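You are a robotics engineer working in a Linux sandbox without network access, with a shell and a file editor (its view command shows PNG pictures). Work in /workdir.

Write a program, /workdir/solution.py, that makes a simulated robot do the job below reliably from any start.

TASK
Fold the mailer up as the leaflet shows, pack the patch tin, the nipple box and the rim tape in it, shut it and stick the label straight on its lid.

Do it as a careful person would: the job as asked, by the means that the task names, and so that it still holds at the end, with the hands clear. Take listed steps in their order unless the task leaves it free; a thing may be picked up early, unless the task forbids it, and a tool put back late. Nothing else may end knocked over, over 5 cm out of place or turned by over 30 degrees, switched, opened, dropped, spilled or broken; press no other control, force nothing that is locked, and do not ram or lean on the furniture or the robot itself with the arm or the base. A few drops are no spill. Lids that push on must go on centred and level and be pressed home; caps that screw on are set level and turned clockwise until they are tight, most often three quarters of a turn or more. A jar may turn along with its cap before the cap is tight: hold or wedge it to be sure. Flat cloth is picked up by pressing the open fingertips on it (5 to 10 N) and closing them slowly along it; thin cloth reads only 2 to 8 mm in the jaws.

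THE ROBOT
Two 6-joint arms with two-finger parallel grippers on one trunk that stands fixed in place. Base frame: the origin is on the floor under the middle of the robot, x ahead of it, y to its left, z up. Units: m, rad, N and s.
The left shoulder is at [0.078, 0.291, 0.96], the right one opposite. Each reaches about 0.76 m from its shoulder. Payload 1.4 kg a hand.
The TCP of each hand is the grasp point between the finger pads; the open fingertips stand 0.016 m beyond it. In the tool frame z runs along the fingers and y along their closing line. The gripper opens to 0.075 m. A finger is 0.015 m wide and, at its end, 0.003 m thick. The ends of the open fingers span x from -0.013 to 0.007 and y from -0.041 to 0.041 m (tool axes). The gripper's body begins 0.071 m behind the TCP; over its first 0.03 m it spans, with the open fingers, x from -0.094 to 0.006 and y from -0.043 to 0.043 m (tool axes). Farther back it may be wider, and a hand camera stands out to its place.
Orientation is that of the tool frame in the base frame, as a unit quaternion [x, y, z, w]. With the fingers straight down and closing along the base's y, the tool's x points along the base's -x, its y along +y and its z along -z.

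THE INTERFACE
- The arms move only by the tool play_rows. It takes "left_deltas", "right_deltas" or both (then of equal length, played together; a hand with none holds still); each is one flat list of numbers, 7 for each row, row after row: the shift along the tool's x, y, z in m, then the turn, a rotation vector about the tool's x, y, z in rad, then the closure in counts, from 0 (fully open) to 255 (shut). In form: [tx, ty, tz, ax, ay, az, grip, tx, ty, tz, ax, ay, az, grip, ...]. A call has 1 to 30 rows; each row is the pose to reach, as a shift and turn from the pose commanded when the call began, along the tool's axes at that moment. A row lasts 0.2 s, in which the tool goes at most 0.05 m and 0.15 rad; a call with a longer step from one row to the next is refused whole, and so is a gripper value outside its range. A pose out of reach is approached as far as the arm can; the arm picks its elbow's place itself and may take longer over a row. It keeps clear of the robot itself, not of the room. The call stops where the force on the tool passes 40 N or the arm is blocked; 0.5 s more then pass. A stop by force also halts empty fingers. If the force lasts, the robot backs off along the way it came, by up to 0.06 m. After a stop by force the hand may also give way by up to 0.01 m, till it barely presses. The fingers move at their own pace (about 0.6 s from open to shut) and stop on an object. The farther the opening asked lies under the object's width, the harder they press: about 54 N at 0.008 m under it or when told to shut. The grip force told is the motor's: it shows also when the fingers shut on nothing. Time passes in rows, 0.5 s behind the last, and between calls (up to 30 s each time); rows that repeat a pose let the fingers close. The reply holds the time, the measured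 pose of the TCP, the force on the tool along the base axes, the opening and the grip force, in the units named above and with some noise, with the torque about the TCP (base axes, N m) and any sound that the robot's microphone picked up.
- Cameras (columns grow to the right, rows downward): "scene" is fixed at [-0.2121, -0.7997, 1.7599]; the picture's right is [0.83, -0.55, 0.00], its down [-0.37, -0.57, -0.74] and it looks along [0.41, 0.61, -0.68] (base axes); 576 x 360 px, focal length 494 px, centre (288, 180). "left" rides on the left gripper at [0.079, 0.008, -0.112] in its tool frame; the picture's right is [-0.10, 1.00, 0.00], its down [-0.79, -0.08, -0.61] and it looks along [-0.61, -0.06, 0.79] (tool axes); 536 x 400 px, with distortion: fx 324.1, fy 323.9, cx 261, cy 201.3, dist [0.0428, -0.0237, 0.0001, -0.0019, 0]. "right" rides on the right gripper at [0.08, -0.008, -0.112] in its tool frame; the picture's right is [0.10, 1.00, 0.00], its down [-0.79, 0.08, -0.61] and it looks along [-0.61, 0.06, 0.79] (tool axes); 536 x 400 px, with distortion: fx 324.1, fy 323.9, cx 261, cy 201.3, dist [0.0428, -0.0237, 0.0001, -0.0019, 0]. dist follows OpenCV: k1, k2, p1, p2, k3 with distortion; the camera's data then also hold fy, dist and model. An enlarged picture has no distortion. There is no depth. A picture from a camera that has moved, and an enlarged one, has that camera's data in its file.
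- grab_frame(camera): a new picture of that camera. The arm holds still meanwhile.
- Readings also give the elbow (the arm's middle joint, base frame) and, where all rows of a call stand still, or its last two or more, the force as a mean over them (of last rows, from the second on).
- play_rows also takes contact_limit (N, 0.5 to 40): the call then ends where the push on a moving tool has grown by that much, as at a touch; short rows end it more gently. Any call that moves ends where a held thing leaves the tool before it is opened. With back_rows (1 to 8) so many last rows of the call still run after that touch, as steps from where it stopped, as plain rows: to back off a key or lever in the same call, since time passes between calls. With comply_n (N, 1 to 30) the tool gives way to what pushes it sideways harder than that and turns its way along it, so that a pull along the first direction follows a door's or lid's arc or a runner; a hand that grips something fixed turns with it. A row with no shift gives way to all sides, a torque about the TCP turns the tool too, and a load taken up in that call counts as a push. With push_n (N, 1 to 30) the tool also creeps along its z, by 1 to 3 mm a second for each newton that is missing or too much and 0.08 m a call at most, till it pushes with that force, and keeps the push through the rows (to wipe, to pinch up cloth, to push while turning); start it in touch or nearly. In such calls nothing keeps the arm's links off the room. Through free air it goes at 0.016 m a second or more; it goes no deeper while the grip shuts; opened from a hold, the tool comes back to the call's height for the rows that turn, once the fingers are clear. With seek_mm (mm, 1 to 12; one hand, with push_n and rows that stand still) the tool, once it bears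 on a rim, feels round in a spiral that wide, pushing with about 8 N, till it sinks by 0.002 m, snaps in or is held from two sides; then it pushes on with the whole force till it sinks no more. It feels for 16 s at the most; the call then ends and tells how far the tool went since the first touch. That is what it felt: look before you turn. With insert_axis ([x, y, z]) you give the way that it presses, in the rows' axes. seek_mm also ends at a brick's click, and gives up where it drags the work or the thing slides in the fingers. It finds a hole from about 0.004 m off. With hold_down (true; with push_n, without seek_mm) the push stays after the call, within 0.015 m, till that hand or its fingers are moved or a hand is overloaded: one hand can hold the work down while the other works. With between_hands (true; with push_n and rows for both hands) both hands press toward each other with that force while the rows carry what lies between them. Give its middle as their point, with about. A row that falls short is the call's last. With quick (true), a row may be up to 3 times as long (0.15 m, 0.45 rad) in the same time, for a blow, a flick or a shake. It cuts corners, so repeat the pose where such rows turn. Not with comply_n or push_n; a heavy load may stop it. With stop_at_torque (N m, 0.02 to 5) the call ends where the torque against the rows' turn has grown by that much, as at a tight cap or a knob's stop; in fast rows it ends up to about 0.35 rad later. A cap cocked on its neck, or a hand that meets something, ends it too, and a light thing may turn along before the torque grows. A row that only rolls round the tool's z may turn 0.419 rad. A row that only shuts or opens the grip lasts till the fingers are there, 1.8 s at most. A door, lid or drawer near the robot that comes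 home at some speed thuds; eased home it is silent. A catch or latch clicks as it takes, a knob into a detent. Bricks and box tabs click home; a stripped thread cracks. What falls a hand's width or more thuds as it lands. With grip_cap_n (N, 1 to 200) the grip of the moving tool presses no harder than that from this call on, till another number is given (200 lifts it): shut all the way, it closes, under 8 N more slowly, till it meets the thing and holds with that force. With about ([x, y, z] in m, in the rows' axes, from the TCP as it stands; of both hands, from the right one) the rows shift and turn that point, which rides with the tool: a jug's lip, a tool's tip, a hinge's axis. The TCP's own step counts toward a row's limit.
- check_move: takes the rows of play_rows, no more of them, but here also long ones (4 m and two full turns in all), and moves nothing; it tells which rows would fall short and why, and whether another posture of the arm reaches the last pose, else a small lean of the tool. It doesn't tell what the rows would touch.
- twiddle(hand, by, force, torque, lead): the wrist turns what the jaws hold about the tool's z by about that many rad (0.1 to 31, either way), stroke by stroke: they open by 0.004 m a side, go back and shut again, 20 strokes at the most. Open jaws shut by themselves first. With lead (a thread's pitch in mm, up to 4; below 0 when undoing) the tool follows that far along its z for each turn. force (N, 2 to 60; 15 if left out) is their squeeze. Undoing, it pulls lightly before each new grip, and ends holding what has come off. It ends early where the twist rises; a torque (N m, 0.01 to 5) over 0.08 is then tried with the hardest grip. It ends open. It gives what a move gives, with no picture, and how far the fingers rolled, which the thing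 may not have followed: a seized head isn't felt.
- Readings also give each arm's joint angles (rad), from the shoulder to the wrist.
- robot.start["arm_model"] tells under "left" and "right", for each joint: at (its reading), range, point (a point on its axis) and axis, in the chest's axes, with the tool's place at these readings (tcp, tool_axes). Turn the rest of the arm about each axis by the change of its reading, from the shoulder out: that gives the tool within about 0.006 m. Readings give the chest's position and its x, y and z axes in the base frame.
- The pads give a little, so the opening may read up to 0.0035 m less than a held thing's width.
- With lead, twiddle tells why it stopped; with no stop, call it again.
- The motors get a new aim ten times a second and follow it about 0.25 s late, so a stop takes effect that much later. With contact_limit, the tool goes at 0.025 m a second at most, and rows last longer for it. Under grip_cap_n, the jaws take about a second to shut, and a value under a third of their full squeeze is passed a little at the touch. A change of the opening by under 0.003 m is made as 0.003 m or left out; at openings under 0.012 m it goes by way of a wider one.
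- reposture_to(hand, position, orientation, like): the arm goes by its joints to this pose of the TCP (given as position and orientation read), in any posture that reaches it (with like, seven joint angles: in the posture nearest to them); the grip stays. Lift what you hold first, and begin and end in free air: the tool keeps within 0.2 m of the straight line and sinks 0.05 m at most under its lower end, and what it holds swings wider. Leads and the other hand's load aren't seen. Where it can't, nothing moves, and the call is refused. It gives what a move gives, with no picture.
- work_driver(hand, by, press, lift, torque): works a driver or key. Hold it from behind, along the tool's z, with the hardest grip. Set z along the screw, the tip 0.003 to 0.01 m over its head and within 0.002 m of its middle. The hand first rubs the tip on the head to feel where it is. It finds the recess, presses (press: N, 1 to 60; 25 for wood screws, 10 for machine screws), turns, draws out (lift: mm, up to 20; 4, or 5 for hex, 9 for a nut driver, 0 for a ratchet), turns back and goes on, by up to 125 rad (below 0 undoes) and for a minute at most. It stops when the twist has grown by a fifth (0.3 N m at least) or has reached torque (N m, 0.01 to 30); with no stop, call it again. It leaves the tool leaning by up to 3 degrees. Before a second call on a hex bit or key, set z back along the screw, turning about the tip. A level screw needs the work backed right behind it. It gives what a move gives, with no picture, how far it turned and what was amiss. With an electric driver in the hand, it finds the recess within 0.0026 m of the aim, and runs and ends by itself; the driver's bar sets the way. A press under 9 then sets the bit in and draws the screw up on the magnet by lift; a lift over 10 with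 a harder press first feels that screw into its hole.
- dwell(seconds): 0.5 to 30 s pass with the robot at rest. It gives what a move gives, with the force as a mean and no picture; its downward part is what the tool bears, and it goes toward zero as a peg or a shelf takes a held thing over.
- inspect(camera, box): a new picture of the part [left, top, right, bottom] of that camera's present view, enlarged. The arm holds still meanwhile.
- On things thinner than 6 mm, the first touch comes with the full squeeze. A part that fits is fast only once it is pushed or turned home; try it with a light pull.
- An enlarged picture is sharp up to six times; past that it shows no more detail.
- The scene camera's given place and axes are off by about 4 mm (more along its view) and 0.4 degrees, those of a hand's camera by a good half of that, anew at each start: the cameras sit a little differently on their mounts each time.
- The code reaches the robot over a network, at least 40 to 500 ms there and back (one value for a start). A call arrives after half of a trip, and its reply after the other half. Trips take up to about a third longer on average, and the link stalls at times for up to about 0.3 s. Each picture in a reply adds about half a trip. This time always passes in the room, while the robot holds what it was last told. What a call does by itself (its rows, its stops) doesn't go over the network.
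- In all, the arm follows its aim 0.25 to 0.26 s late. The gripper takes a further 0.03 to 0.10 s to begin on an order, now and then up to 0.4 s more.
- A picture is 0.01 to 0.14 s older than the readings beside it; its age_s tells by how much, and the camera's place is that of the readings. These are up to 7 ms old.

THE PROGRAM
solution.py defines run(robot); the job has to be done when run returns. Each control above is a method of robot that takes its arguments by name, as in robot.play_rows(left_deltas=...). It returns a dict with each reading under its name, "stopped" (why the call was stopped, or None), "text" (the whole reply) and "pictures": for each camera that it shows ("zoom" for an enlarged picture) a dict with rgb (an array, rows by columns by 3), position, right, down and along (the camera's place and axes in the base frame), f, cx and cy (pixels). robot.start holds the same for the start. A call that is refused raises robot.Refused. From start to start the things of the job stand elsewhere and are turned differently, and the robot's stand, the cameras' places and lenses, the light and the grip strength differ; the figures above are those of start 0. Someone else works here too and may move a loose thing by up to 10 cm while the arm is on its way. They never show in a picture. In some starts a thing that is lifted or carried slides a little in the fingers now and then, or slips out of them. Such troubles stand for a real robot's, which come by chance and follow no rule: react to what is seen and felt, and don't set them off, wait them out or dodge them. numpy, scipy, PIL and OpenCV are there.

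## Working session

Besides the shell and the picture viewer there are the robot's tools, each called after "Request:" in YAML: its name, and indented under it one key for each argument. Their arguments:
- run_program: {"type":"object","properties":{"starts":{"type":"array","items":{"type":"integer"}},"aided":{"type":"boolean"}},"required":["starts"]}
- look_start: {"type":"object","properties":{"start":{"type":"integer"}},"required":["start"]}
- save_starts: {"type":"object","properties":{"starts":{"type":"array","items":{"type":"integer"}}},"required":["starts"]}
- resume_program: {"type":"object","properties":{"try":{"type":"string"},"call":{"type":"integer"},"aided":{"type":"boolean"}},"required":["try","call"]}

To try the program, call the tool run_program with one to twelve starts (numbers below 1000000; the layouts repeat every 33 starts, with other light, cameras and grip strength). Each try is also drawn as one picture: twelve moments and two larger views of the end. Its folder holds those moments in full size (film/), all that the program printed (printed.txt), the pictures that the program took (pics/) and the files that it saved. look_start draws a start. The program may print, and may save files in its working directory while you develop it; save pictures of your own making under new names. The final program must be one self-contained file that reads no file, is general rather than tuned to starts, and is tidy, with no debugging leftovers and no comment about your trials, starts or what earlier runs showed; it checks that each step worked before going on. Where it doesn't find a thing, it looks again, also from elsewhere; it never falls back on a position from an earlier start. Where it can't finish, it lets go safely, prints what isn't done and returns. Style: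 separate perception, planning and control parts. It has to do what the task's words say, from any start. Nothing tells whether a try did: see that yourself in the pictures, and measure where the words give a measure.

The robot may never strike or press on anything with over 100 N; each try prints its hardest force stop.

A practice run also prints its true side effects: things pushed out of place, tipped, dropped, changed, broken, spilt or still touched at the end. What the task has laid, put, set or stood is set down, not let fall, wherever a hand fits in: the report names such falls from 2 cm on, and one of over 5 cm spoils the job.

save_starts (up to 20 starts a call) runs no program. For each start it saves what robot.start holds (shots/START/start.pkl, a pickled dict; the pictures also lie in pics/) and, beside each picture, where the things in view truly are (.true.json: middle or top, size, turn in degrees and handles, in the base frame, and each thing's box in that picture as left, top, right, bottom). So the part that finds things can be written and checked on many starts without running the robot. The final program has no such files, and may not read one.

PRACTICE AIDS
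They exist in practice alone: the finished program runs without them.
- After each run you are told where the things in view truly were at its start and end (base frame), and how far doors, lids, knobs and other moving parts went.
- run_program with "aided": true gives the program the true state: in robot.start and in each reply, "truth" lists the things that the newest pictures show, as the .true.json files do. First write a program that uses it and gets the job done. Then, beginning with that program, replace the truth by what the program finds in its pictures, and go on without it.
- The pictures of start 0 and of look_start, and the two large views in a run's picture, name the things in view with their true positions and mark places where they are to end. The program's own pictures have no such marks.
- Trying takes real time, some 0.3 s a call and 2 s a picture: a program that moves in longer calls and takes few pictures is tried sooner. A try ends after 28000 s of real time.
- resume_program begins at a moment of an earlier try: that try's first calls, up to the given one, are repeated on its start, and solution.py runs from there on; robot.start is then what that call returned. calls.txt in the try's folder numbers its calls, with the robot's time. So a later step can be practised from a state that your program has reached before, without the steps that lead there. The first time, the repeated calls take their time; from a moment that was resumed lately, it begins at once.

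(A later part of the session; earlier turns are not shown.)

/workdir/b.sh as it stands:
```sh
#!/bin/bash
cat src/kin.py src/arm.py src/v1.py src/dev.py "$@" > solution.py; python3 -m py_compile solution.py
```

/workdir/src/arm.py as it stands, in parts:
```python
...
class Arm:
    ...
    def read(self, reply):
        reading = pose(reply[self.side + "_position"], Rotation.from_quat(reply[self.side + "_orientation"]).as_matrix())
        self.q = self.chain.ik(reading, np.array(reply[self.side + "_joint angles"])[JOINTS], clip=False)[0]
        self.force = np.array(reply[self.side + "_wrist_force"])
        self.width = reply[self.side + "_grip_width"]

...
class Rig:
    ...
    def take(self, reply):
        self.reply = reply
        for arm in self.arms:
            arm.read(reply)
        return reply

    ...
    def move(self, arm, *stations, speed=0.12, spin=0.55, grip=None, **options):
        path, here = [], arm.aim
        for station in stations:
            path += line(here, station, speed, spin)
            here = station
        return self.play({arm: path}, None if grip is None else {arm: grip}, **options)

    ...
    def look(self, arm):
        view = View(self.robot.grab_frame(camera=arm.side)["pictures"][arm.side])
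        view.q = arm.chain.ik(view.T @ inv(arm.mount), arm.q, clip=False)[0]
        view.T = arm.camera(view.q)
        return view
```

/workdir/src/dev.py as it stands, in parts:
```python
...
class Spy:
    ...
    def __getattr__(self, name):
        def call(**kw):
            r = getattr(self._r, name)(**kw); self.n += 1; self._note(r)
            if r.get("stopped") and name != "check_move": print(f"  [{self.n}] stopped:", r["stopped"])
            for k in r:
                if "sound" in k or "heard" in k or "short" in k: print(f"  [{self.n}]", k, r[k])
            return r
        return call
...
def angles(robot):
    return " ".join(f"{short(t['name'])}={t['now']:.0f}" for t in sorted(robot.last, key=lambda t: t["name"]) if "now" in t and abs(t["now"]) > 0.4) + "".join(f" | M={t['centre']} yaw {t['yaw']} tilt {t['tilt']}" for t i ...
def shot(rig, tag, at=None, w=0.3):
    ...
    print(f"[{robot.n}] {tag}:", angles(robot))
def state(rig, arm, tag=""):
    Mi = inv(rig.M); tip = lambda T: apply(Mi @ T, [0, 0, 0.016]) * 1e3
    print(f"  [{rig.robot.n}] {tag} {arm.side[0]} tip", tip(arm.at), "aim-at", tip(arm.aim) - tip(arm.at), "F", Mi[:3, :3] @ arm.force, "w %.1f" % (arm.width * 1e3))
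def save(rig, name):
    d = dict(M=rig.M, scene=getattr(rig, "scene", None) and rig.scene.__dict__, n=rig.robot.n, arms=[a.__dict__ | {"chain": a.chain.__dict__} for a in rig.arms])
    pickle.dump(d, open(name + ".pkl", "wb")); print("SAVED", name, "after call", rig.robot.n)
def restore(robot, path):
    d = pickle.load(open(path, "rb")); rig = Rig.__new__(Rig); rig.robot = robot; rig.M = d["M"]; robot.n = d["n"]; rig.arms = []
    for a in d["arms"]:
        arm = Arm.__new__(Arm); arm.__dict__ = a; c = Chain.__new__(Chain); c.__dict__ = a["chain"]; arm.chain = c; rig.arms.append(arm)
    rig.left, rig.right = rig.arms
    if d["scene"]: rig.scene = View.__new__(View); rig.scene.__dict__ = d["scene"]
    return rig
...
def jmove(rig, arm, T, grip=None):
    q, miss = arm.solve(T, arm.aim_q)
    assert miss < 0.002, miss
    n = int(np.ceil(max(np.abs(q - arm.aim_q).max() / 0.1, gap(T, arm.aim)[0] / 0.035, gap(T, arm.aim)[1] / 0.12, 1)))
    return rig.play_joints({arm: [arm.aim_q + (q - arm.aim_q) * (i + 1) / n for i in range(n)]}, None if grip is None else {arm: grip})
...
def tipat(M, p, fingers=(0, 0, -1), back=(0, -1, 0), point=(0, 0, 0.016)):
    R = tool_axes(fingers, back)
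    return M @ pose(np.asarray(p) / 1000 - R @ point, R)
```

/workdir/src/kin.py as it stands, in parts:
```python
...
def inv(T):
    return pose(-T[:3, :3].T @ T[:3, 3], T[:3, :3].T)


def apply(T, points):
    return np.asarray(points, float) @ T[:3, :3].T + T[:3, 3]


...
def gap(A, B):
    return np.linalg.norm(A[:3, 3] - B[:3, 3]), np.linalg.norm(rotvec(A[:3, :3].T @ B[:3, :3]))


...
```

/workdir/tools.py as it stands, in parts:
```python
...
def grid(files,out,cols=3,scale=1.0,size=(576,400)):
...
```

```bash
cd /workdir; head -22 runs/007_start3/printed.txt
```

```text
skip left 0.0 0.15 [398.3  60.5 942. ]
skip left -0.9 0.3 [417.8   4.6 893. ]
skip left 0.9 0.3 [448.9  42.2 893. ]
skip left -0.3 0.45 [482.3  49.5 869.2]
skip right 0.0 0.15 [400.3 -38.6 942. ]
skip right -0.9 0.3 [450.1 -17.5 893. ]
skip right 0.9 0.3 [417.4  18.7 893. ]
skip right -0.3 0.45 [419.9  43.2 869.2]
calibrated
 6
 rms 0.79
 [401.6  14.8 733. ]
 -90.4002177896625
 [ 27.4   6.2  18.3  -0.3  58.3 -24.    2.4   0.8   3.    4.2   3.4   2.    2.1   0.3   0.9  -2.8 -21.1]
 [  7.9   6.6  19.9  27.1 -16.6 -34.8  -1.    0.9   4.7   3.4  -0.7  -0.5   9.9  -0.3   0.2  -0.  -24.2]
[17] cal:  | M=[0.408, 0.012, 0.731] yaw -91.0 tilt 0
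SAVED cal after call 17
  [19] z=12 l tip [-19.6  -1.3  13.4] aim-at [-0.4  1.3 -1.4] F [ 0.  -0.5  1.3] w 0.0
  [20] z=4 l tip [-20.2  -0.8   5.1] aim-at [ 0.2  0.8 -1.1] F [0.2 0.  1.2] w 0.0
  [21] z=2 l tip [-20.5  -0.    3. ] aim-at [ 0.5  0.  -1. ] F [ 1.9  2.5 -0.2] w 0.0
  [22] z=0 l tip [-19.9  -0.3   1.6] aim-at [-0.1  0.3 -1.6] F [-0.7 -1.1  1.6] w 0.0
  [23] z=-2 l tip [-20.7  -0.5  -1.1] aim-at [ 0.7  0.5 -0.9] F [-2.9 -4.3  1.1] w 0.0
```

```bash
cd /workdir; cat > src/e2.py <<'EOF'

def run(robot):
    robot = Spy(robot); rig = restore(robot, "/workdir/runs/007_start3/cal.pkl"); M = rig.M
    L, R = rig.left, rig.right
    back = (-0.7, -0.7, 0)
    jmove(rig, L, tipat(M, (-20, 0, 60), back=back), 255)
    rig.move(L, tipat(M, (-20, 0, -9), back=back), speed=0.06); state(rig, L, "hold")
    s, c = np.sin(np.radians(30)), np.cos(np.radians(30))
    P = lambda u, z: tipat(M, (u, 0, z), fingers=(-s, 0, -c), point=(-0.002, 0.0375, 0.016))
    print((inv(M) @ P(0, 0))[:3, :3])
    jmove(rig, R, P(250, 60), 0)
    save(rig, "held")
    rig.move(R, P(247, -2.5), speed=0.06); state(rig, R, "down"); shot(rig, "down", apply(M, [0.22, 0, 0.02]), 0.12)
    v = rig.look(R)
    rig.move(R, P(232, -2.5), speed=0.02); state(rig, R, "in"); shot(rig, "in", apply(M, [0.22, 0, 0.02]), 0.12)
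    v = rig.look(R)
    for u, z in ((231, 4), (230, 10), (228, 20), (220, 40)):
        rig.move(R, P(u, z), speed=0.02); state(rig, R, "up"); shot(rig, "up", apply(M, [0.22, 0, 0.02]), 0.12)
        v = rig.look(R); print("   ", angles(robot))
EOF
./b.sh src/e2.py
cat > sv.py <<'EOF'
import sys,glob,os
from tools import *
run=sorted(glob.glob('runs/*'),key=lambda p:int(os.path.basename(p).split('_')[0]))[-1] if len(sys.argv)<2 or sys.argv[1]=='-' else sys.argv[1]
pats=sys.argv[2].split(',') if len(sys.argv)>2 else ['s*.png']
fs=[f for p in pats for f in sorted(glob.glob(run+'/'+p))]
fs=[f for f in fs if '/000_' not in f]
cols=int(sys.argv[3]) if len(sys.argv)>3 else 3
w=int(sys.argv[4]) if len(sys.argv)>4 else 480
grid(fs,'v/a.png',cols=cols,size=(w,int(w*0.66))); print(run,len(fs))
EOF
```

```text
(no output)
```

Request:
resume_program:
  try: "runs/007_start3"
  call: 17
  aided: true

```text
start 3: the program ran to its end; ended at 65 s after 21 calls; force stops 5, the hardest at 59 N; side effects: none; picture: runs/008_start3/film.png
truly, at the start (base frame, m): mailer middle [0.408, 0.012, 0.731], turned -91.0 degrees; patch tin middle [0.557, -0.332, 0.742], turned 161.0 degrees; mailer inside top [0.412, 0.012, 0.733], turned -91.0 degrees; nipple box middle [0.583, -0.265, 0.742], turned 152.0 degrees; rim tape middle [0.616, -0.198, 0.742], turned 157.0 degrees; label middle [0.422, 0.416, 0.805], turned -115.0 degrees; mailer left front ear middle [0.318, 0.123, 0.731], turned to -0.0 degrees (shut 90.0, open 0.0); mailer left outer wall middle [0.409, 0.137, 0.731], turned to -0.0 degrees (shut 90.0, open 0.0); mailer front wall middle [0.315, 0.013, 0.731], turned to 0.0 degrees (shut 90.0, open 0.0); mailer left wall top middle [0.41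, 0.177, 0.731], turned to 0.0 degrees (shut 90.0, open 0.0); mailer left inner wall middle [0.41, 0.216, 0.731], turned to 0.0 degrees (shut 90.0, open 0.0); mailer left back ear middle [0.501, 0.121, 0.731], turned to 0.0 degrees (shut 90.0, open 0.0); mailer right front ear middle [0.315, -0.097, 0.731], turned to -0.0 degrees (shut 90.0, open 0.0); mailer back wall middle [0.501, 0.011, 0.731], turned to -0.0 degrees (shut 90.0, open 0.0); mailer right outer wall middle [0.406, -0.113, 0.731], turned to -0.0 degrees (shut 90.0, open 0.0); mailer left lid wing middle [0.593, 0.114, 0.731], turned to 0.0 degrees (shut 90.0, open 0.0)
truly, at the end (base frame, m): mailer middle [0.408, 0.012, 0.731], turned -91.0 degrees; patch tin middle [0.557, -0.332, 0.742], turned 161.0 degrees; mailer inside top [0.412, 0.012, 0.733], turned -91.0 degrees; nipple box middle [0.583, -0.265, 0.742], turned 152.0 degrees; rim tape middle [0.616, -0.198, 0.742], turned 157.0 degrees; label middle [0.422, 0.416, 0.805], turned -115.0 degrees; mailer right inner wall middle [0.405, -0.192, 0.732], turned to -0.0 degrees (shut 90.0, open 0.0); mailer front wall middle [0.315, 0.013, 0.732], turned to 0.0 degrees (shut 90.0, open 0.0); mailer back wall middle [0.501, 0.011, 0.731], turned to -0.0 degrees (shut 90.0, open 0.0); mailer left outer wall middle [0.409, 0.137, 0.732], turned to 0.0 degrees (shut 90.0, open 0.0); mailer right wall top middle [0.406, -0.153, 0.732], turned to -0.0 degrees (shut 90.0, open 0.0); mailer left front ear middle [0.318, 0.123, 0.732], turned to 0.0 degrees (shut 90.0, open 0.0); mailer left back ear middle [0.501, 0.121, 0.732], turned to 0.0 degrees (shut 90.0, open 0.0); mailer left wall top middle [0.41, 0.177, 0.732], turned to -0.0 degrees (shut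 90.0, open 0.0); mailer right outer wall middle [0.406, -0.113, 0.732], turned to 0.0 degrees (shut 90.0, open 0.0); mailer right front ear middle [0.315, -0.097, 0.732], turned to 0.0 degrees (shut 90.0, open 0.0)
truly, parts that move: mailer left front ear turns from 90 (shut) to 0 (open) degrees: -0 at the start, -0 to -0 on the way, 0 at the end; mailer left outer wall turns from 90 (shut) to 0 (open) degrees: -0 at the start, -0 to -0 on the way, 0 at the end; mailer front wall turns from 90 (shut) to 0 (open) degrees: 0 at the start, 0 to 0 on the way, 0 at the end; mailer left wall top turns from 90 (shut) to 0 (open) degrees: 0 at the start, 0 to 0 on the way, -0 at the end; mailer left inner wall turns from 90 (shut) to 0 (open) degrees: 0 at the start, 0 to 0 on the way, -0 at the end; mailer left back ear turns from 90 (shut) to 0 (open) degrees: 0 at the start, 0 to 0 on the way, 0 at the end; mailer right front ear turns from 90 (shut) to 0 (open) degrees: -0 at the start, -0 to -0 on the way, 0 at the end; mailer back wall turns from 90 (shut) to 0 (open) degrees: -0 at the start, -0 to -0 on the way, -0 at the end
  [19] hold l tip [-19.6  -1.2  -2.8] aim-at [-0.4  1.2 -6.2] F [-1.9 -2.6  8.3] w 0.0
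[[-0.  -0.9 -0.5]
 [-1.  -0.  -0. ]
 [ 0.   0.5 -0.9]]
SAVED held after call 20
  [21] stopped: stopped in row 6 (right hand): the force on the tool passed its limit at 59 N (the readings are from after the stop); the commanded pose is now the measured one
  [21] down r tip [282.3  -2.   18.7] aim-at [0. 0. 0.] F [ 2.6 -1.5  3.7] w 74.9
[22] down:  | M=[0.408, 0.012, 0.732] yaw -91.0 tilt 0
  [24] stopped: stopped in row 8 (right hand): the force on the tool passed its limit at 45 N (the readings are from after the stop); the commanded pose is now the measured one
  [24] in r tip [282.1  -2.5  17.8] aim-at [0. 0. 0.] F [1.2 2.5 6.2] w 74.9
[25] in:  | M=[0.408, 0.012, 0.731] yaw -91.0 tilt 0
  [27] stopped: stopped in row 8 (right hand): the force on the tool passed its limit at 48 N (the readings are from after the stop); the commanded pose is now the measured one
  [27] up r tip [281.1  -3.2  15.8] aim-at [0. 0. 0.] F [ 2.7  2.4 16.1] w 74.6
[28] up:  | M=[0.408, 0.012, 0.732] yaw -91.0 tilt 0
     | M=[0.408, 0.012, 0.732] yaw -91.0 tilt 0
  [30] stopped: stopped in row 6 (right hand): the force on the tool passed its limit at 48 N (the readings are from after the stop); the commanded pose is now the measured one
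  [30] up r tip [281.   -3.2  15.1] aim-at [0. 0. 0.] F [ 3.7  0.6 15.7] w 74.6
[31] up:  | M=[0.408, 0.012, 0.731] yaw -91.0 tilt 0
     | M=[0.408, 0.012, 0.731] yaw -91.0 tilt 0
  [33] stopped: stopped in row 7 (right hand): the force on the tool passed its limit at 49 N (the readings are from after the stop); the commanded pose is now the measured one
  [33] up r tip [280.6  -3.2  14.3] aim-at [0. 0. 0.] F [ 3.2  1.1 16.7] w 74.7
[34] up:  | M=[0.408, 0.012, 0.731] yaw -91.0 tilt 0
     | M=[0.408, 0.012, 0.731] yaw -91.0 tilt 0
  [36] up r tip [273.5  -4.1  13.2] aim-at [-21.    2.1   8. ] F [12.5 -0.2 18.3] w 75.0
[37] up:  | M=[0.408, 0.012, 0.731] yaw -91.0 tilt 0
     | M=[0.408, 0.012, 0.731] yaw -91.0 tilt 0
```

```bash
cd /workdir; head -3 runs/008_start3/calls.txt; tail -2 runs/008_start3/calls.txt; sed -i 's/point=(-0.002, 0.0375, 0.016)/point=(-0.002, -0.0375, 0.016)/; s/rig.move(R, P(247, -2.5)/rig.move(R, P(247, -1.5)/; s/P(232, -2.5)/P(232, -1.5)/' src/e2.py; ./b.sh src/e2.py
```

```text
1 2.1 s play_rows
2 6.0 s play_rows
3 6.2 s grab_frame
37 64.2 s inspect
38 64.7 s grab_frame
```

Request:
resume_program:
  try: "runs/007_start3"
  call: 17
  aided: true

```text
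start 3: the program ran to its end; ended at 60 s after 21 calls; force stops 0; side effects: post box is still touched; picture: runs/009_start3/film.png
truly, at the start (base frame, m): mailer middle [0.408, 0.012, 0.731], turned -91.0 degrees; patch tin middle [0.557, -0.332, 0.742], turned 161.0 degrees; mailer inside top [0.412, 0.012, 0.733], turned -91.0 degrees; nipple box middle [0.583, -0.265, 0.742], turned 152.0 degrees; rim tape middle [0.616, -0.198, 0.742], turned 157.0 degrees; label middle [0.422, 0.416, 0.805], turned -115.0 degrees; mailer left front ear middle [0.318, 0.123, 0.731], turned to -0.0 degrees (shut 90.0, open 0.0); mailer left outer wall middle [0.409, 0.137, 0.731], turned to -0.0 degrees (shut 90.0, open 0.0); mailer front wall middle [0.315, 0.013, 0.731], turned to 0.0 degrees (shut 90.0, open 0.0); mailer left wall top middle [0.41, 0.177, 0.731], turned to 0.0 degrees (shut 90.0, open 0.0); mailer left inner wall middle [0.41, 0.216, 0.731], turned to 0.0 degrees (shut 90.0, open 0.0); mailer left back ear middle [0.501, 0.121, 0.731], turned to 0.0 degrees (shut 90.0, open 0.0); mailer right front ear middle [0.315, -0.097, 0.731], turned to -0.0 degrees (shut 90.0, open 0.0); mailer back wall middle [0.501, 0.011, 0.731], turned to -0.0 degrees (shut 90.0, open 0.0); mailer right outer wall middle [0.406, -0.113, 0.731], turned to -0.0 degrees (shut 90.0, open 0.0); mailer left lid wing middle [0.593, 0.114, 0.731], turned to 0.0 degrees (shut 90.0, open 0.0)
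truly, at the end (base frame, m): mailer middle [0.408, 0.012, 0.731], turned -91.0 degrees; patch tin middle [0.557, -0.332, 0.742], turned 161.0 degrees; mailer inside top [0.412, 0.012, 0.733], turned -91.0 degrees; nipple box middle [0.583, -0.265, 0.742], turned 152.0 degrees; rim tape middle [0.616, -0.198, 0.742], turned 157.0 degrees; label middle [0.422, 0.416, 0.805], turned -115.0 degrees; mailer right inner wall middle [0.405, -0.192, 0.731], turned to -0.0 degrees (shut 90.0, open 0.0); mailer right wall top middle [0.406, -0.153, 0.731], turned to 0.0 degrees (shut 90.0, open 0.0); mailer front wall middle [0.315, 0.013, 0.731], turned to 0.0 degrees (shut 90.0, open 0.0); mailer back wall middle [0.501, 0.011, 0.731], turned to -0.0 degrees (shut 90.0, open 0.0); mailer right outer wall middle [0.406, -0.113, 0.731], turned to -0.0 degrees (shut 90.0, open 0.0); mailer left outer wall middle [0.409, 0.137, 0.731], turned to 0.0 degrees (shut 90.0, open 0.0); mailer left front ear middle [0.318, 0.123, 0.731], turned to 0.0 degrees (shut 90.0, open 0.0); mailer left back ear middle [0.501, 0.121, 0.732], turned to 0.0 degrees (shut 90.0, open 0.0); mailer right front ear middle [0.315, -0.097, 0.732], turned to 0.0 degrees (shut 90.0, open 0.0); mailer left wall top middle [0.41, 0.177, 0.731], turned to -0.0 degrees (shut 90.0, open 0.0)
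truly, parts that move: mailer left front ear turns from 90 (shut) to 0 (open) degrees: -0 at the start, -0 to -0 on the way, 0 at the end; mailer left outer wall turns from 90 (shut) to 0 (open) degrees: -0 at the start, -0 to -0 on the way, 0 at the end; mailer front wall turns from 90 (shut) to 0 (open) degrees: 0 at the start, 0 to 0 on the way, 0 at the end; mailer left wall top turns from 90 (shut) to 0 (open) degrees: 0 at the start, 0 to 0 on the way, -0 at the end; mailer left inner wall turns from 90 (shut) to 0 (open) degrees: 0 at the start, 0 to 0 on the way, 0 at the end; mailer left back ear turns from 90 (shut) to 0 (open) degrees: 0 at the start, 0 to 0 on the way, 0 at the end; mailer right front ear turns from 90 (shut) to 0 (open) degrees: -0 at the start, -0 to -0 on the way, 0 at the end; mailer back wall turns from 90 (shut) to 0 (open) degrees: -0 at the start, -0 to -0 on the way, -0 at the end
  [19] hold l tip [-19.6  -1.2  -2.8] aim-at [-0.4  1.2 -6.2] F [-1.9 -2.6  8.3] w 0.0
[[-0.  -0.9 -0.5]
 [-1.  -0.  -0. ]
 [ 0.   0.5 -0.9]]
SAVED held after call 20
  [21] down r tip [215.2  -2.8  18.2] aim-at [-0.7  0.9 -1. ] F [ 0.4 -0.1  5.1] w 74.9
[22] down:  | M=[0.408, 0.012, 0.731] yaw -91.0 tilt 0
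  [24] in r tip [211.4  -3.1  16.1] aim-at [-11.9   1.1   1.1] F [7.3 2.2 7.5] w 75.0
[25] in:  | M=[0.408, 0.012, 0.731] yaw -91.0 tilt 0
  [27] up r tip [203.6  -4.2  19.1] aim-at [-5.1  2.2  3.7] F [ 1.5 -1.  -1.2] w 75.0
[28] up:  | M=[0.408, 0.012, 0.731] yaw -91.0 tilt 0
     | M=[0.408, 0.012, 0.731] yaw -91.0 tilt 0
  [30] up r tip [199.3  -2.7  26.9] aim-at [-1.8  0.7  1.9] F [-0.2  0.8 -1.1] w 75.0
[31] up:  | M=[0.408, 0.012, 0.731] yaw -91.0 tilt 0
     | M=[0.408, 0.012, 0.731] yaw -91.0 tilt 0
  [33] up r tip [197.6  -2.3  37.3] aim-at [-2.1  0.3  1.4] F [-0.1  2.3 -0.9] w 75.0
[34] up:  | M=[0.408, 0.012, 0.731] yaw -91.0 tilt 0
     | M=[0.408, 0.012, 0.731] yaw -91.0 tilt 0
  [36] up r tip [189.1  -1.7  57.2] aim-at [-1.6 -0.3  1.6] F [ 0.5  0.4 -1.3] w 75.0
[37] up:  | M=[0.408, 0.012, 0.731] yaw -91.0 tilt 0
     | M=[0.408, 0.012, 0.731] yaw -91.0 tilt 0
```

```bash
cd /workdir; python3 sv.py - 's0[1-3]*.png,pics/02[2-9]_right.png' 3 520
```

```text
runs/009_start3 3
```

View /workdir/v/a.png

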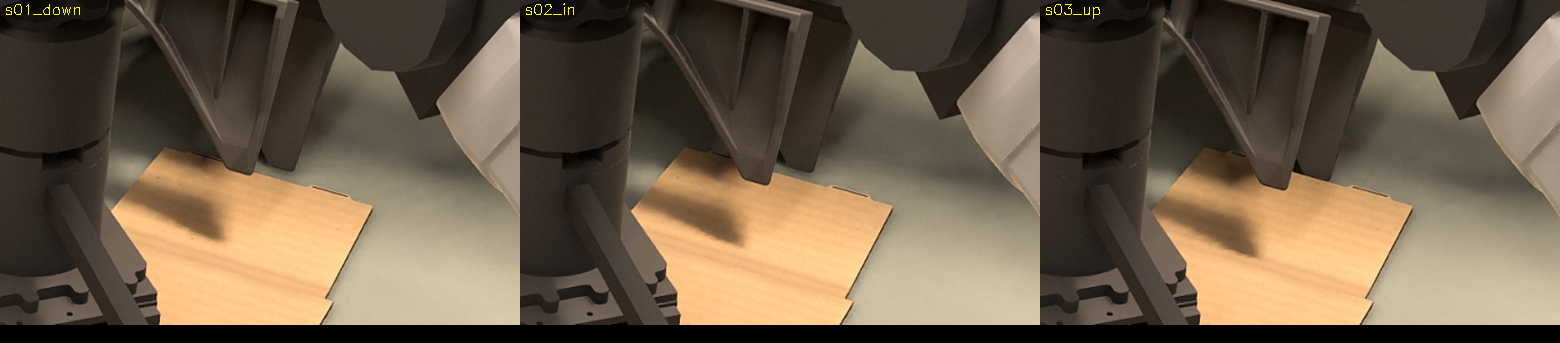

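```bash
cd /workdir; python3 - <<'EOF'
s=open('src/dev.py').read()
s=s.replace('def state(rig, arm, tag=""):','def state(rig, arm, tag="", point=(0, 0, 0.016)):').replace("apply(Mi @ T, [0, 0, 0.016])","apply(Mi @ T, point)")
open('src/dev.py','w').write(s)
EOF
cat > src/e2.py <<'EOF'

def run(robot):
    robot = Spy(robot); rig = restore(robot, "/workdir/runs/009_start3/held.pkl"); M = rig.M
    L, R = rig.left, rig.right
    pt = (-0.002, -0.0375, 0.016)
    for lean, z0 in ((30, 0.0), (15, -0.7), (45, 0.5)):
        s, c = np.sin(np.radians(lean)), np.cos(np.radians(lean))
        P = lambda u, z: tipat(M, (u, 0, z), fingers=(-s, 0, -c), point=pt)
        rig.move(R, P(250, 40))
        rig.move(R, P(243, z0 - 1), speed=0.06); state(rig, R, "down", pt)
        for u, z in ((238, z0), (234, z0), (230, z0), (229, z0 + 2), (229, z0 + 5), (229, 10), (227, 20)):
            rig.move(R, P(u, z), speed=0.01); state(rig, R, f"{u} {z}", pt)
            if z in (z0 + 5, 20): shot(rig, "up", apply(M, [0.22, 0, 0.02]), 0.12)
        rig.move(R, P(250, 20)); shot(rig, "off", apply(M, [0.22, 0, 0.02]), 0.12)
EOF
./b.sh src/e2.py
```

```text
(no output)
```

Request:
resume_program:
  try: "runs/009_start3"
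  call: 20
  aided: true

```text
start 3: the program ran to its end; ended at 91 s after 39 calls; force stops 0; side effects: post box is still touched; picture: runs/010_start3/film.png
truly, at the start (base frame, m): mailer middle [0.408, 0.012, 0.731], turned -91.0 degrees; patch tin middle [0.557, -0.332, 0.742], turned 161.0 degrees; mailer inside top [0.412, 0.012, 0.733], turned -91.0 degrees; nipple box middle [0.583, -0.265, 0.742], turned 152.0 degrees; rim tape middle [0.616, -0.198, 0.742], turned 157.0 degrees; label middle [0.422, 0.416, 0.805], turned -115.0 degrees; mailer left front ear middle [0.318, 0.123, 0.731], turned to -0.0 degrees (shut 90.0, open 0.0); mailer left outer wall middle [0.409, 0.137, 0.731], turned to -0.0 degrees (shut 90.0, open 0.0); mailer front wall middle [0.315, 0.013, 0.731], turned to 0.0 degrees (shut 90.0, open 0.0); mailer left wall top middle [0.41, 0.177, 0.731], turned to 0.0 degrees (shut 90.0, open 0.0); mailer left inner wall middle [0.41, 0.216, 0.731], turned to 0.0 degrees (shut 90.0, open 0.0); mailer left back ear middle [0.501, 0.121, 0.731], turned to 0.0 degrees (shut 90.0, open 0.0); mailer right front ear middle [0.315, -0.097, 0.731], turned to -0.0 degrees (shut 90.0, open 0.0); mailer back wall middle [0.501, 0.011, 0.731], turned to -0.0 degrees (shut 90.0, open 0.0); mailer right outer wall middle [0.406, -0.113, 0.731], turned to -0.0 degrees (shut 90.0, open 0.0); mailer left lid wing middle [0.593, 0.114, 0.731], turned to 0.0 degrees (shut 90.0, open 0.0)
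truly, at the end (base frame, m): mailer middle [0.408, 0.014, 0.731], turned -91.0 degrees; patch tin middle [0.557, -0.332, 0.742], turned 161.0 degrees; mailer inside top [0.412, 0.014, 0.733], turned -91.0 degrees; nipple box middle [0.583, -0.265, 0.742], turned 152.0 degrees; rim tape middle [0.616, -0.198, 0.742], turned 157.0 degrees; label middle [0.422, 0.416, 0.805], turned -115.0 degrees; mailer right inner wall middle [0.405, -0.19, 0.733], turned to 1.2 degrees (shut 90.0, open 0.0); mailer right wall top middle [0.405, -0.151, 0.732], turned to 1.1 degrees (shut 90.0, open 0.0); mailer front wall middle [0.315, 0.015, 0.732], turned to 0.0 degrees (shut 90.0, open 0.0); mailer back wall middle [0.501, 0.012, 0.732], turned to 0.0 degrees (shut 90.0, open 0.0); mailer left outer wall middle [0.41, 0.139, 0.731], turned to -0.0 degrees (shut 90.0, open 0.0); mailer right outer wall middle [0.406, -0.111, 0.732], turned to 0.0 degrees (shut 90.0, open 0.0); mailer left front ear middle [0.318, 0.126, 0.732], turned to 0.0 degrees (shut 90.0, open 0.0); mailer left back ear middle [0.501, 0.123, 0.732], turned to 0.0 degrees (shut 90.0, open 0.0); mailer left wall top middle [0.41, 0.179, 0.731], turned to 0.0 degrees (shut 90.0, open 0.0); mailer right front ear middle [0.315, -0.095, 0.732], turned to 0.0 degrees (shut 90.0, open 0.0)
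truly, parts that move: mailer left front ear turns from 90 (shut) to 0 (open) degrees: -0 at the start, -0 to -0 on the way, 0 at the end; mailer left outer wall turns from 90 (shut) to 0 (open) degrees: -0 at the start, -0 to -0 on the way, -0 at the end; mailer front wall turns from 90 (shut) to 0 (open) degrees: 0 at the start, 0 to 0 on the way, 0 at the end; mailer left wall top turns from 90 (shut) to 0 (open) degrees: 0 at the start, 0 to 0 on the way, 0 at the end; mailer left inner wall turns from 90 (shut) to 0 (open) degrees: 0 at the start, 0 to 0 on the way, -0 at the end; mailer left back ear turns from 90 (shut) to 0 (open) degrees: 0 at the start, 0 to 0 on the way, 0 at the end; mailer right front ear turns from 90 (shut) to 0 (open) degrees: -0 at the start, -0 to -0 on the way, 0 at the end; mailer back wall turns from 90 (shut) to 0 (open) degrees: -0 at the start, -0 to -0 on the way, 0 at the end
] aim-at [-4.3  1.4  0.1] F [ 1.9 -1.1  2.5] w 75.0
  [25] 230 0.0 r tip [235.4  -1.4  -0.3] aim-at [-5.4  1.4  0.3] F [3.1 0.9 3. ] w 75.0
  [26] 229 2.0 r tip [235.3  -1.3  -0. ] aim-at [-6.3  1.3  2. ] F [3.3 1.4 1.6] w 75.0
  [27] 229 5.0 r tip [235.2  -0.9   2.8] aim-at [-6.2  0.9  2.2] F [ 3.5  0.3 -1.1] w 75.0
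[28] up: ROW=1 | M=[0.408, 0.013, 0.731] yaw -91.0 tilt 0
  [29] 229 10 r tip [231.7   0.9   8. ] aim-at [-2.7 -0.9  2. ] F [-0.4  1.3 -2.4] w 75.0
  [30] 227 20 r tip [228.6   0.   19. ] aim-at [-1.6 -0.   1. ] F [ 1.2  1.6 -1.2] w 75.0
[31] up: ROW=1 | M=[0.408, 0.013, 0.731] yaw -91.0 tilt 0
[33] off: ROW=1 | M=[0.408, 0.013, 0.731] yaw -91.0 tilt 0
  [35] down r tip [242.7  -1.2  -0.6] aim-at [ 0.3  1.2 -1.1] F [-0.   0.2  1.7] w 75.0
  [36] 238 -0.7 r tip [238.1  -0.4  -0.7] aim-at [-0.1  0.4  0. ] F [ 0.3 -0.8  0.5] w 75.0
  [37] 234 -0.7 r tip [236.   -0.5  -0.9] aim-at [-2.   0.5  0.2] F [ 0.3 -0.9  1.3] w 75.0
  [38] 230 -0.7 r tip [235.6  -0.5  -1.2] aim-at [-5.6  0.5  0.5] F [ 3.4 -1.   1.8] w 75.0
  [39] 229 1.3 r tip [235.3  -0.3   0.4] aim-at [-6.3  0.3  0.9] F [ 2.8 -1.1 -1.1] w 75.0
  [40] 229 4.3 r tip [235.5  -0.2   3.1] aim-at [-6.5  0.2  1.2] F [ 2.   1.1 -1.4] w 75.0
[41] up: ROW=2 | M=[0.408, 0.013, 0.731] yaw -91.0 tilt 0
  [42] 229 10 r tip [235.3  -0.3   8.5] aim-at [-6.3  0.3  1.5] F [ 1.8  0.3 -1.3] w 75.0
  [43] 227 20 r tip [234.   -0.5  18.9] aim-at [-7.   0.5  1.1] F [ 2.6  0.4 -0.7] w 75.0
[44] up: RIW=3 ROW=5 RWT=3 | M=[0.408, 0.013, 0.731] yaw -91.0 tilt 0
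[46] off: RIW=1 RWT=1 | M=[0.408, 0.013, 0.731] yaw -91.0 tilt 0
  [48] down r tip [244.   -0.8   0.5] aim-at [-1.   0.8 -1. ] F [ 1.3 -3.5  3.6] w 74.9
  [49] 238 0.5 r tip [240.3  -0.3   1. ] aim-at [-2.3  0.3 -0.5] F [3.2 3.4 1.7] w 75.0
  [50] 234 0.5 r tip [237.7  -0.5   0.5] aim-at [-3.7  0.5 -0. ] F [ 2.4 -0.6  2.9] w 75.0
  [51] 230 0.5 r tip [235.   -0.3   0.5] aim-at [-5.   0.3  0. ] F [5.1 1.1 4.2] w 74.9
  [52] 229 2.5 r tip [234.6  -0.3   1.1] aim-at [-5.6  0.3  1.4] F [5.3 1.8 1.2] w 75.0
  [53] 229 5.5 r tip [234.6  -0.4   2.5] aim-at [-5.6  0.4  3. ] F [ 4.   2.2 -1.2] w 75.0
[54] up: RIW=1 RWT=1 | M=[0.408, 0.014, 0.731] yaw -91.0 tilt 0
  [55] 229 10 r tip [234.4  -0.5   8. ] aim-at [-5.4  0.5  2. ] F [ 3.7  3.6 -3.1] w 75.0
  [56] 227 20 r tip [228.4  -0.6  19. ] aim-at [-1.4  0.6  1. ] F [ 0.5 -0.3 -1.9] w 75.0
[57] up: RIW=1 RWT=1 | M=[0.408, 0.014, 0.731] yaw -91.0 tilt 0
[59] off: RIW=1 RWT=1 | M=[0.408, 0.014, 0.731] yaw -91.0 tilt 0
```

```bash
cd /workdir; cat $(ls -td runs/*/ | head -1)printed.txt | head -16; python3 sv.py - 's*.png' 3 480
```

```text
  [22] down r tip [244.3  -0.4  -0.4] aim-at [-1.3  0.4 -0.6] F [1.8 1.7 3.6] w 75.0
  [23] 238 0.0 r tip [242.5  -0.6  -0.2] aim-at [-4.5  0.6  0.2] F [1.6 1.6 1.8] w 75.0
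  [24] 234 0.0 r tip [238.3  -1.4  -0.1] aim-at [-4.3  1.4  0.1] F [ 1.9 -1.1  2.5] w 75.0
  [25] 230 0.0 r tip [235.4  -1.4  -0.3] aim-at [-5.4  1.4  0.3] F [3.1 0.9 3. ] w 75.0
  [26] 229 2.0 r tip [235.3  -1.3  -0. ] aim-at [-6.3  1.3  2. ] F [3.3 1.4 1.6] w 75.0
  [27] 229 5.0 r tip [235.2  -0.9   2.8] aim-at [-6.2  0.9  2.2] F [ 3.5  0.3 -1.1] w 75.0
[28] up: ROW=1 | M=[0.408, 0.013, 0.731] yaw -91.0 tilt 0
  [29] 229 10 r tip [231.7   0.9   8. ] aim-at [-2.7 -0.9  2. ] F [-0.4  1.3 -2.4] w 75.0
  [30] 227 20 r tip [228.6   0.   19. ] aim-at [-1.6 -0.   1. ] F [ 1.2  1.6 -1.2] w 75.0
[31] up: ROW=1 | M=[0.408, 0.013, 0.731] yaw -91.0 tilt 0
[33] off: ROW=1 | M=[0.408, 0.013, 0.731] yaw -91.0 tilt 0
  [35] down r tip [242.7  -1.2  -0.6] aim-at [ 0.3  1.2 -1.1] F [-0.   0.2  1.7] w 75.0
  [36] 238 -0.7 r tip [238.1  -0.4  -0.7] aim-at [-0.1  0.4  0. ] F [ 0.3 -0.8  0.5] w 75.0
  [37] 234 -0.7 r tip [236.   -0.5  -0.9] aim-at [-2.   0.5  0.2] F [ 0.3 -0.9  1.3] w 75.0
  [38] 230 -0.7 r tip [235.6  -0.5  -1.2] aim-at [-5.6  0.5  0.5] F [ 3.4 -1.   1.8] w 75.0
  [39] 229 1.3 r tip [235.3  -0.3   0.4] aim-at [-6.3  0.3  0.9] F [ 2.8 -1.1 -1.1] w 75.0
runs/010_start3 9
```

```bash
cd /workdir; cat > src/e3.py <<'EOF'

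def run(robot):
    robot = Spy(robot); rig = restore(robot, "/workdir/runs/007_start3/cal.pkl"); M = rig.M
    L, R = rig.left, rig.right
    H = lambda z: tipat(M, (-65, 30, z), fingers=(0.5, 0.1, -0.866), back=(0, -1, 0))
    jmove(rig, L, H(60), 255)
    rig.move(L, H(-7), speed=0.06); state(rig, L, "hold")
    def P(v, z, lean=15):
        s, c = np.sin(np.radians(lean)), np.cos(np.radians(lean))
        return tipat(M, (45, v, z), fingers=(0, s, -c), back=(1, 0, 0), point=pt)
    pt = (-0.002, -0.0375, 0.016)
    print((inv(M) @ P(0, 0))[:3, 1])
    def A(r, th, lean=15):
        return P(-56.5 - r * np.cos(np.radians(th)), -1.0 + r * np.sin(np.radians(th)), lean)
    jmove(rig, R, P(-140, 60), 0)
    save(rig, "held")
    look = lambda tag: shot(rig, tag, apply(M, [0.0, -0.07, 0.03]), 0.16)
    rig.move(R, P(-135, -1.5), speed=0.06); state(rig, R, "down", pt)
    rig.move(R, P(-122, -1.0), speed=0.015); state(rig, R, "in", pt)
    for a, b in ((0, 10), (10, 20), (20, 30), (30, 40), (40, 50)):
        rig.move(R, *[A(65.5, t) for t in np.linspace(a, b, 4)[1:]], speed=0.02); state(rig, R, f"th {b}", pt); look(f"th{b}")
    rig.move(R, A(90, 50)); look("off")
    rig.take(robot.dwell(seconds=10)); look("later")
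    save(rig, "lifted")
EOF
./b.sh src/e3.py
```

```text
(no output)
```

Request:
resume_program:
  try: "runs/007_start3"
  call: 17
  aided: true

```text
start 3: the program ran to its end; ended at 72 s after 19 calls; force stops 0; side effects: post box is still touched; picture: runs/011_start3/film.png
truly, at the start (base frame, m): mailer middle [0.408, 0.012, 0.731], turned -91.0 degrees; patch tin middle [0.557, -0.332, 0.742], turned 161.0 degrees; mailer inside top [0.412, 0.012, 0.733], turned -91.0 degrees; nipple box middle [0.583, -0.265, 0.742], turned 152.0 degrees; rim tape middle [0.616, -0.198, 0.742], turned 157.0 degrees; label middle [0.422, 0.416, 0.805], turned -115.0 degrees; mailer left front ear middle [0.318, 0.123, 0.731], turned to -0.0 degrees (shut 90.0, open 0.0); mailer left outer wall middle [0.409, 0.137, 0.731], turned to -0.0 degrees (shut 90.0, open 0.0); mailer front wall middle [0.315, 0.013, 0.731], turned to 0.0 degrees (shut 90.0, open 0.0); mailer left wall top middle [0.41, 0.177, 0.731], turned to 0.0 degrees (shut 90.0, open 0.0); mailer left inner wall middle [0.41, 0.216, 0.731], turned to 0.0 degrees (shut 90.0, open 0.0); mailer left back ear middle [0.501, 0.121, 0.731], turned to 0.0 degrees (shut 90.0, open 0.0); mailer right front ear middle [0.315, -0.097, 0.731], turned to -0.0 degrees (shut 90.0, open 0.0); mailer back wall middle [0.501, 0.011, 0.731], turned to -0.0 degrees (shut 90.0, open 0.0); mailer right outer wall middle [0.406, -0.113, 0.731], turned to -0.0 degrees (shut 90.0, open 0.0); mailer left lid wing middle [0.593, 0.114, 0.731], turned to 0.0 degrees (shut 90.0, open 0.0)
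truly, at the end (base frame, m): mailer middle [0.408, 0.011, 0.731], turned -91.0 degrees; mailer inside top [0.412, 0.011, 0.733], turned -91.0 degrees; label middle [0.422, 0.416, 0.805], turned -115.0 degrees; mailer left outer wall middle [0.409, 0.136, 0.731], turned to 0.0 degrees (shut 90.0, open 0.0); mailer left back ear middle [0.501, 0.12, 0.732], turned to 0.0 degrees (shut 90.0, open 0.0); mailer left wall top middle [0.41, 0.176, 0.731], turned to -0.0 degrees (shut 90.0, open 0.0); mailer back wall middle [0.501, 0.01, 0.731], turned to 0.0 degrees (shut 90.0, open 0.0); mailer right front ear middle [0.315, -0.098, 0.732], turned to -0.0 degrees (shut 90.0, open 0.0); mailer front wall middle [0.315, 0.013, 0.732], turned to 0.0 degrees (shut 90.0, open 0.0); mailer left front ear middle [0.318, 0.123, 0.732], turned to 0.0 degrees (shut 90.0, open 0.0); mailer left inner wall middle [0.41, 0.216, 0.731], turned to 0.0 degrees (shut 90.0, open 0.0); mailer left lid wing middle [0.593, 0.113, 0.732], turned to 0.0 degrees (shut 90.0, open 0.0); mailer right outer wall middle [0.406, -0.114, 0.732], turned to 0.0 degrees (shut 90.0, open 0.0); mailer lid middle [0.592, 0.009, 0.731], turned to -0.0 degrees (shut 90.0, open 0.0); mailer right wall top middle [0.406, -0.153, 0.732], turned to -0.0 degrees (shut 90.0, open 0.0); mailer right back ear middle [0.498, -0.1, 0.732], turned to 0.0 degrees (shut 90.0, open 0.0)
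truly, parts that move: mailer left front ear turns from 90 (shut) to 0 (open) degrees: -0 at the start, -0 to -0 on the way, 0 at the end; mailer left outer wall turns from 90 (shut) to 0 (open) degrees: -0 at the start, -0 to -0 on the way, 0 at the end; mailer front wall turns from 90 (shut) to 0 (open) degrees: 0 at the start, 0 to 0 on the way, 0 at the end; mailer left wall top turns from 90 (shut) to 0 (open) degrees: 0 at the start, 0 to 0 on the way, -0 at the end; mailer left inner wall turns from 90 (shut) to 0 (open) degrees: 0 at the start, 0 to 0 on the way, 0 at the end; mailer left back ear turns from 90 (shut) to 0 (open) degrees: 0 at the start, 0 to 0 on the way, 0 at the end; mailer right front ear turns from 90 (shut) to 0 (open) degrees: -0 at the start, -0 to -0 on the way, -0 at the end; mailer back wall turns from 90 (shut) to 0 (open) degrees: -0 at the start, -0 to -0 on the way, 0 at the end
  [19] hold l tip [-63.3  28.   -0.8] aim-at [-1.7  2.  -6.2] F [-3.8 -3.9  9.7] w 0.0
[ 0.  -1.  -0.3]
SAVED held after call 20
  [21] down r tip [  65.  -115.6   10.2] aim-at [-20.  -19.4 -11.7] F [ 0.2 -0.6  1.6] w 75.0
  [22] in r tip [  66.5 -101.9   11.6] aim-at [-21.5 -20.1 -12.6] F [ 1.9 -0.7  1.3] w 75.0
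  [23] th 10 r tip [ 67.4 -99.9  21.3] aim-at [-22.4 -21.1 -10.9] F [-1.8  0.4 -1.1] w 75.0
[24] th10:  | M=[0.408, 0.012, 0.731] yaw -91.0 tilt 0
  [25] th 20 r tip [ 67.9 -98.2  32.5] aim-at [-22.9 -19.8 -11.1] F [-0.5 -0.8 -2.1] w 75.0
[26] th20:  | M=[0.408, 0.012, 0.731] yaw -91.0 tilt 0
  [27] th 30 r tip [ 68.1 -92.9  42.9] aim-at [-23.1 -20.3 -11.1] F [-1.8  0.2 -2.7] w 75.0
[28] th30:  | M=[0.408, 0.012, 0.731] yaw -91.0 tilt 0
  [29] th 40 r tip [ 68.7 -86.3  51.5] aim-at [-23.7 -20.4 -10.4] F [-1.1 -0.  -2.1] w 75.0
[30] th40:  | M=[0.408, 0.012, 0.731] yaw -91.0 tilt 0
  [31] th 50 r tip [ 69.8 -78.   60.4] aim-at [-24.8 -20.6 -11.3] F [ 0.3  0.9 -1.8] w 75.0
[32] th50:  | M=[0.408, 0.012, 0.731] yaw -91.0 tilt 0
[34] off:  | M=[0.408, 0.011, 0.731] yaw -91.0 tilt 0
[36] later:  | M=[0.408, 0.011, 0.731] yaw -91.0 tilt 0
SAVED lifted after call 36
```

```bash
cd /workdir; python3 - <<'EOF'
s=open('src/dev.py').read()
s=s.replace('''            for k in r:
                if "sound" in k or "heard" in k or "short" in k: print(f"  [{self.n}]", k, r[k])
''','''            if name in ("play_rows", "reposture_to", "dwell"):
                for l in r["text"].split("\\n"):
                    if not l.startswith(("left_", "right_", "time:", "chest ", "left joints allow", "right joints allow", "stopped")): print(f"  [{self.n}] TEXT", l[:300])
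''')
open('src/dev.py','w').write(s)
s=open('src/e3.py').read()
s=s.replace("pt = (-0.002, -0.0375, 0.016)","pt = (-0.002, 0.0375, 0.016)").replace('    save(rig, "held")','    state(rig, R, "over", pt); print(R.q*1e3, R.aim_q*1e3); look = lambda tag: shot(rig, tag, apply(M, [0.0, -0.07, 0.13]), 0.26); look("over")\n    if gap(R.at, R.aim)[0] > 0.006: return\n    save(rig, "held")')
open('src/e3.py','w').write(s)
EOF
./b.sh src/e3.py
```

```text
(no output)
```

Request:
resume_program:
  try: "runs/007_start3"
  call: 17
  aided: true

```text
start 3: the program ran to its end; ended at 73 s after 20 calls; force stops 0; side effects: post box is still touched; picture: runs/012_start3/film.png
truly, at the start (base frame, m): mailer middle [0.408, 0.012, 0.731], turned -91.0 degrees; patch tin middle [0.557, -0.332, 0.742], turned 161.0 degrees; mailer inside top [0.412, 0.012, 0.733], turned -91.0 degrees; nipple box middle [0.583, -0.265, 0.742], turned 152.0 degrees; rim tape middle [0.616, -0.198, 0.742], turned 157.0 degrees; label middle [0.422, 0.416, 0.805], turned -115.0 degrees; mailer left front ear middle [0.318, 0.123, 0.731], turned to -0.0 degrees (shut 90.0, open 0.0); mailer left outer wall middle [0.409, 0.137, 0.731], turned to -0.0 degrees (shut 90.0, open 0.0); mailer front wall middle [0.315, 0.013, 0.731], turned to 0.0 degrees (shut 90.0, open 0.0); mailer left wall top middle [0.41, 0.177, 0.731], turned to 0.0 degrees (shut 90.0, open 0.0); mailer left inner wall middle [0.41, 0.216, 0.731], turned to 0.0 degrees (shut 90.0, open 0.0); mailer left back ear middle [0.501, 0.121, 0.731], turned to 0.0 degrees (shut 90.0, open 0.0); mailer right front ear middle [0.315, -0.097, 0.731], turned to -0.0 degrees (shut 90.0, open 0.0); mailer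 back wall middle [0.501, 0.011, 0.731], turned to -0.0 degrees (shut 90.0, open 0.0); mailer right outer wall middle [0.406, -0.113, 0.731], turned to -0.0 degrees (shut 90.0, open 0.0); mailer left lid wing middle [0.593, 0.114, 0.731], turned to 0.0 degrees (shut 90.0, open 0.0)
truly, at the end (base frame, m): mailer middle [0.41, 0.01, 0.731], turned -90.0 degrees; mailer inside top [0.414, 0.01, 0.733], turned -90.0 degrees; label middle [0.422, 0.416, 0.805], turned -115.0 degrees; mailer left outer wall middle [0.409, 0.135, 0.731], turned to 0.0 degrees (shut 90.0, open 0.0); mailer left back ear middle [0.501, 0.12, 0.732], turned to 0.0 degrees (shut 90.0, open 0.0); mailer left wall top middle [0.409, 0.175, 0.731], turned to -0.0 degrees (shut 90.0, open 0.0); mailer back wall middle [0.503, 0.01, 0.731], turned to 0.0 degrees (shut 90.0, open 0.0); mailer front wall middle [0.317, 0.009, 0.732], turned to 0.0 degrees (shut 90.0, open 0.0); mailer right front ear middle [0.318, -0.101, 0.732], turned to 0.0 degrees (shut 90.0, open 0.0); mailer left front ear middle [0.317, 0.12, 0.732], turned to 0.0 degrees (shut 90.0, open 0.0); mailer left inner wall middle [0.409, 0.214, 0.731], turned to 0.0 degrees (shut 90.0, open 0.0); mailer right outer wall middle [0.41, -0.115, 0.731], turned to -0.0 degrees (shut 90.0, open 0.0); mailer left lid wing middle [0.593, 0.115, 0.732], turned to 0.0 degrees (shut 90.0, open 0.0); mailer lid middle [0.594, 0.011, 0.731], turned to 0.0 degrees (shut 90.0, open 0.0); mailer right wall top middle [0.41, -0.155, 0.731], turned to 0.0 degrees (shut 90.0, open 0.0); mailer right back ear middle [0.502, -0.1, 0.732], turned to 0.0 degrees (shut 90.0, open 0.0)
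truly, parts that move: mailer left front ear turns from 90 (shut) to 0 (open) degrees: -0 at the start, -0 to -0 on the way, 0 at the end; mailer left outer wall turns from 90 (shut) to 0 (open) degrees: -0 at the start, -0 to -0 on the way, 0 at the end; mailer front wall turns from 90 (shut) to 0 (open) degrees: 0 at the start, 0 to 0 on the way, 0 at the end; mailer left wall top turns from 90 (shut) to 0 (open) degrees: 0 at the start, 0 to 0 on the way, -0 at the end; mailer left inner wall turns from 90 (shut) to 0 (open) degrees: 0 at the start, 0 to 0 on the way, 0 at the end; mailer left back ear turns from 90 (shut) to 0 (open) degrees: 0 at the start, 0 to 0 on the way, 0 at the end; mailer right front ear turns from 90 (shut) to 0 (open) degrees: -0 at the start, -0 to -0 on the way, 0 at the end; mailer back wall turns from 90 (shut) to 0 (open) degrees: -0 at the start, -0 to -0 on the way, 0 at the end
  [19] hold l tip [-62.9  27.9  -0.7] aim-at [-2.1  2.1 -6.3] F [-3.3 -3.2  9.2] w 0.0
[ 0.  -1.  -0.3]
  [20] over r tip [  45.3 -140.5   59.4] aim-at [-0.3  0.5  0.6] F [-4.4  1.6 -1.7] w 75.0
[1034.4  484.4 1901.   568.4 1791.8 -495.4] [1036.2  486.4 1896.   573.1 1796.  -497. ]
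[21] over:  | M=[0.408, 0.011, 0.731] yaw -91.0 tilt 0
SAVED held after call 21
  [22] down r tip [  44.2 -136.3   -1.6] aim-at [0.8 1.3 0.1] F [ 0.3 -0.6  0.9] w 75.0
  [23] in r tip [  45.6 -126.2   -0.4] aim-at [-0.6  4.2 -0.6] F [ 1.6 -1.6  1.3] w 75.0
  [24] th 10 r tip [  45.5 -122.2    9.6] aim-at [-0.5  1.2  0.8] F [ 2.4 -1.4 -0.6] w 75.0
[25] th10:  | M=[0.41, 0.01, 0.731] yaw -90.0 tilt 0
  [26] th 20 r tip [  44.1 -120.1   20.6] aim-at [0.9 2.  0.8] F [ 1.1 -0.2 -1.5] w 75.0
[27] th20:  | M=[0.41, 0.01, 0.731] yaw -90.0 tilt 0
  [28] th 30 r tip [  44.8 -115.    30.8] aim-at [0.2 1.8 0.9] F [ 1.  -0.6 -0.7] w 75.0
[29] th30:  | M=[0.41, 0.01, 0.731] yaw -90.0 tilt 0
  [30] th 40 r tip [  45.5 -107.5   39.6] aim-at [-0.5  0.9  1.5] F [-0.1  0.5 -1.1] w 75.0
[31] th40:  | M=[0.41, 0.01, 0.731] yaw -90.0 tilt 0
  [32] th 50 r tip [ 45.8 -99.   49.1] aim-at [-0.8  0.4  0.1] F [ 0.7 -0.6 -1.5] w 75.0
[33] th50:  | M=[0.41, 0.01, 0.731] yaw -90.0 tilt 0
[35] off:  | M=[0.41, 0.01, 0.731] yaw -90.0 tilt 0
[37] later:  | M=[0.41, 0.01, 0.731] yaw -90.0 tilt 0
SAVED lifted after call 37
```

```bash
cd /workdir; python3 - <<'EOF'
s=open('src/e3.py').read()
s=s.replace("tipat(M, (-65, 30, z), fingers=(0.5, 0.1, -0.866), back=(0, -1, 0))","tipat(M, (20, 45, z), fingers=(0.6, -0.15, -0.8), back=(0, -1, 0))").replace("H(-7)","H(-9)").replace("(45, v, z)","(25, v, z)")
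s=s.replace('state(rig, R, "over", pt); print(R.q*1e3, R.aim_q*1e3); look = lambda tag: shot(rig, tag, apply(M, [0.0, -0.07, 0.13]), 0.26); look("over")','state(rig, R, "over", pt)').replace("P(-122, -1.0)","P(-120, -1.5)").replace("A(65.5, t)","A(63.5, t)").replace("-1.0 + r","-1.5 + r").replace("P(-135, -1.5)","P(-135, -2)")
open('src/e3.py','w').write(s)
EOF
./b.sh src/e3.py
```

```text
(no output)
```

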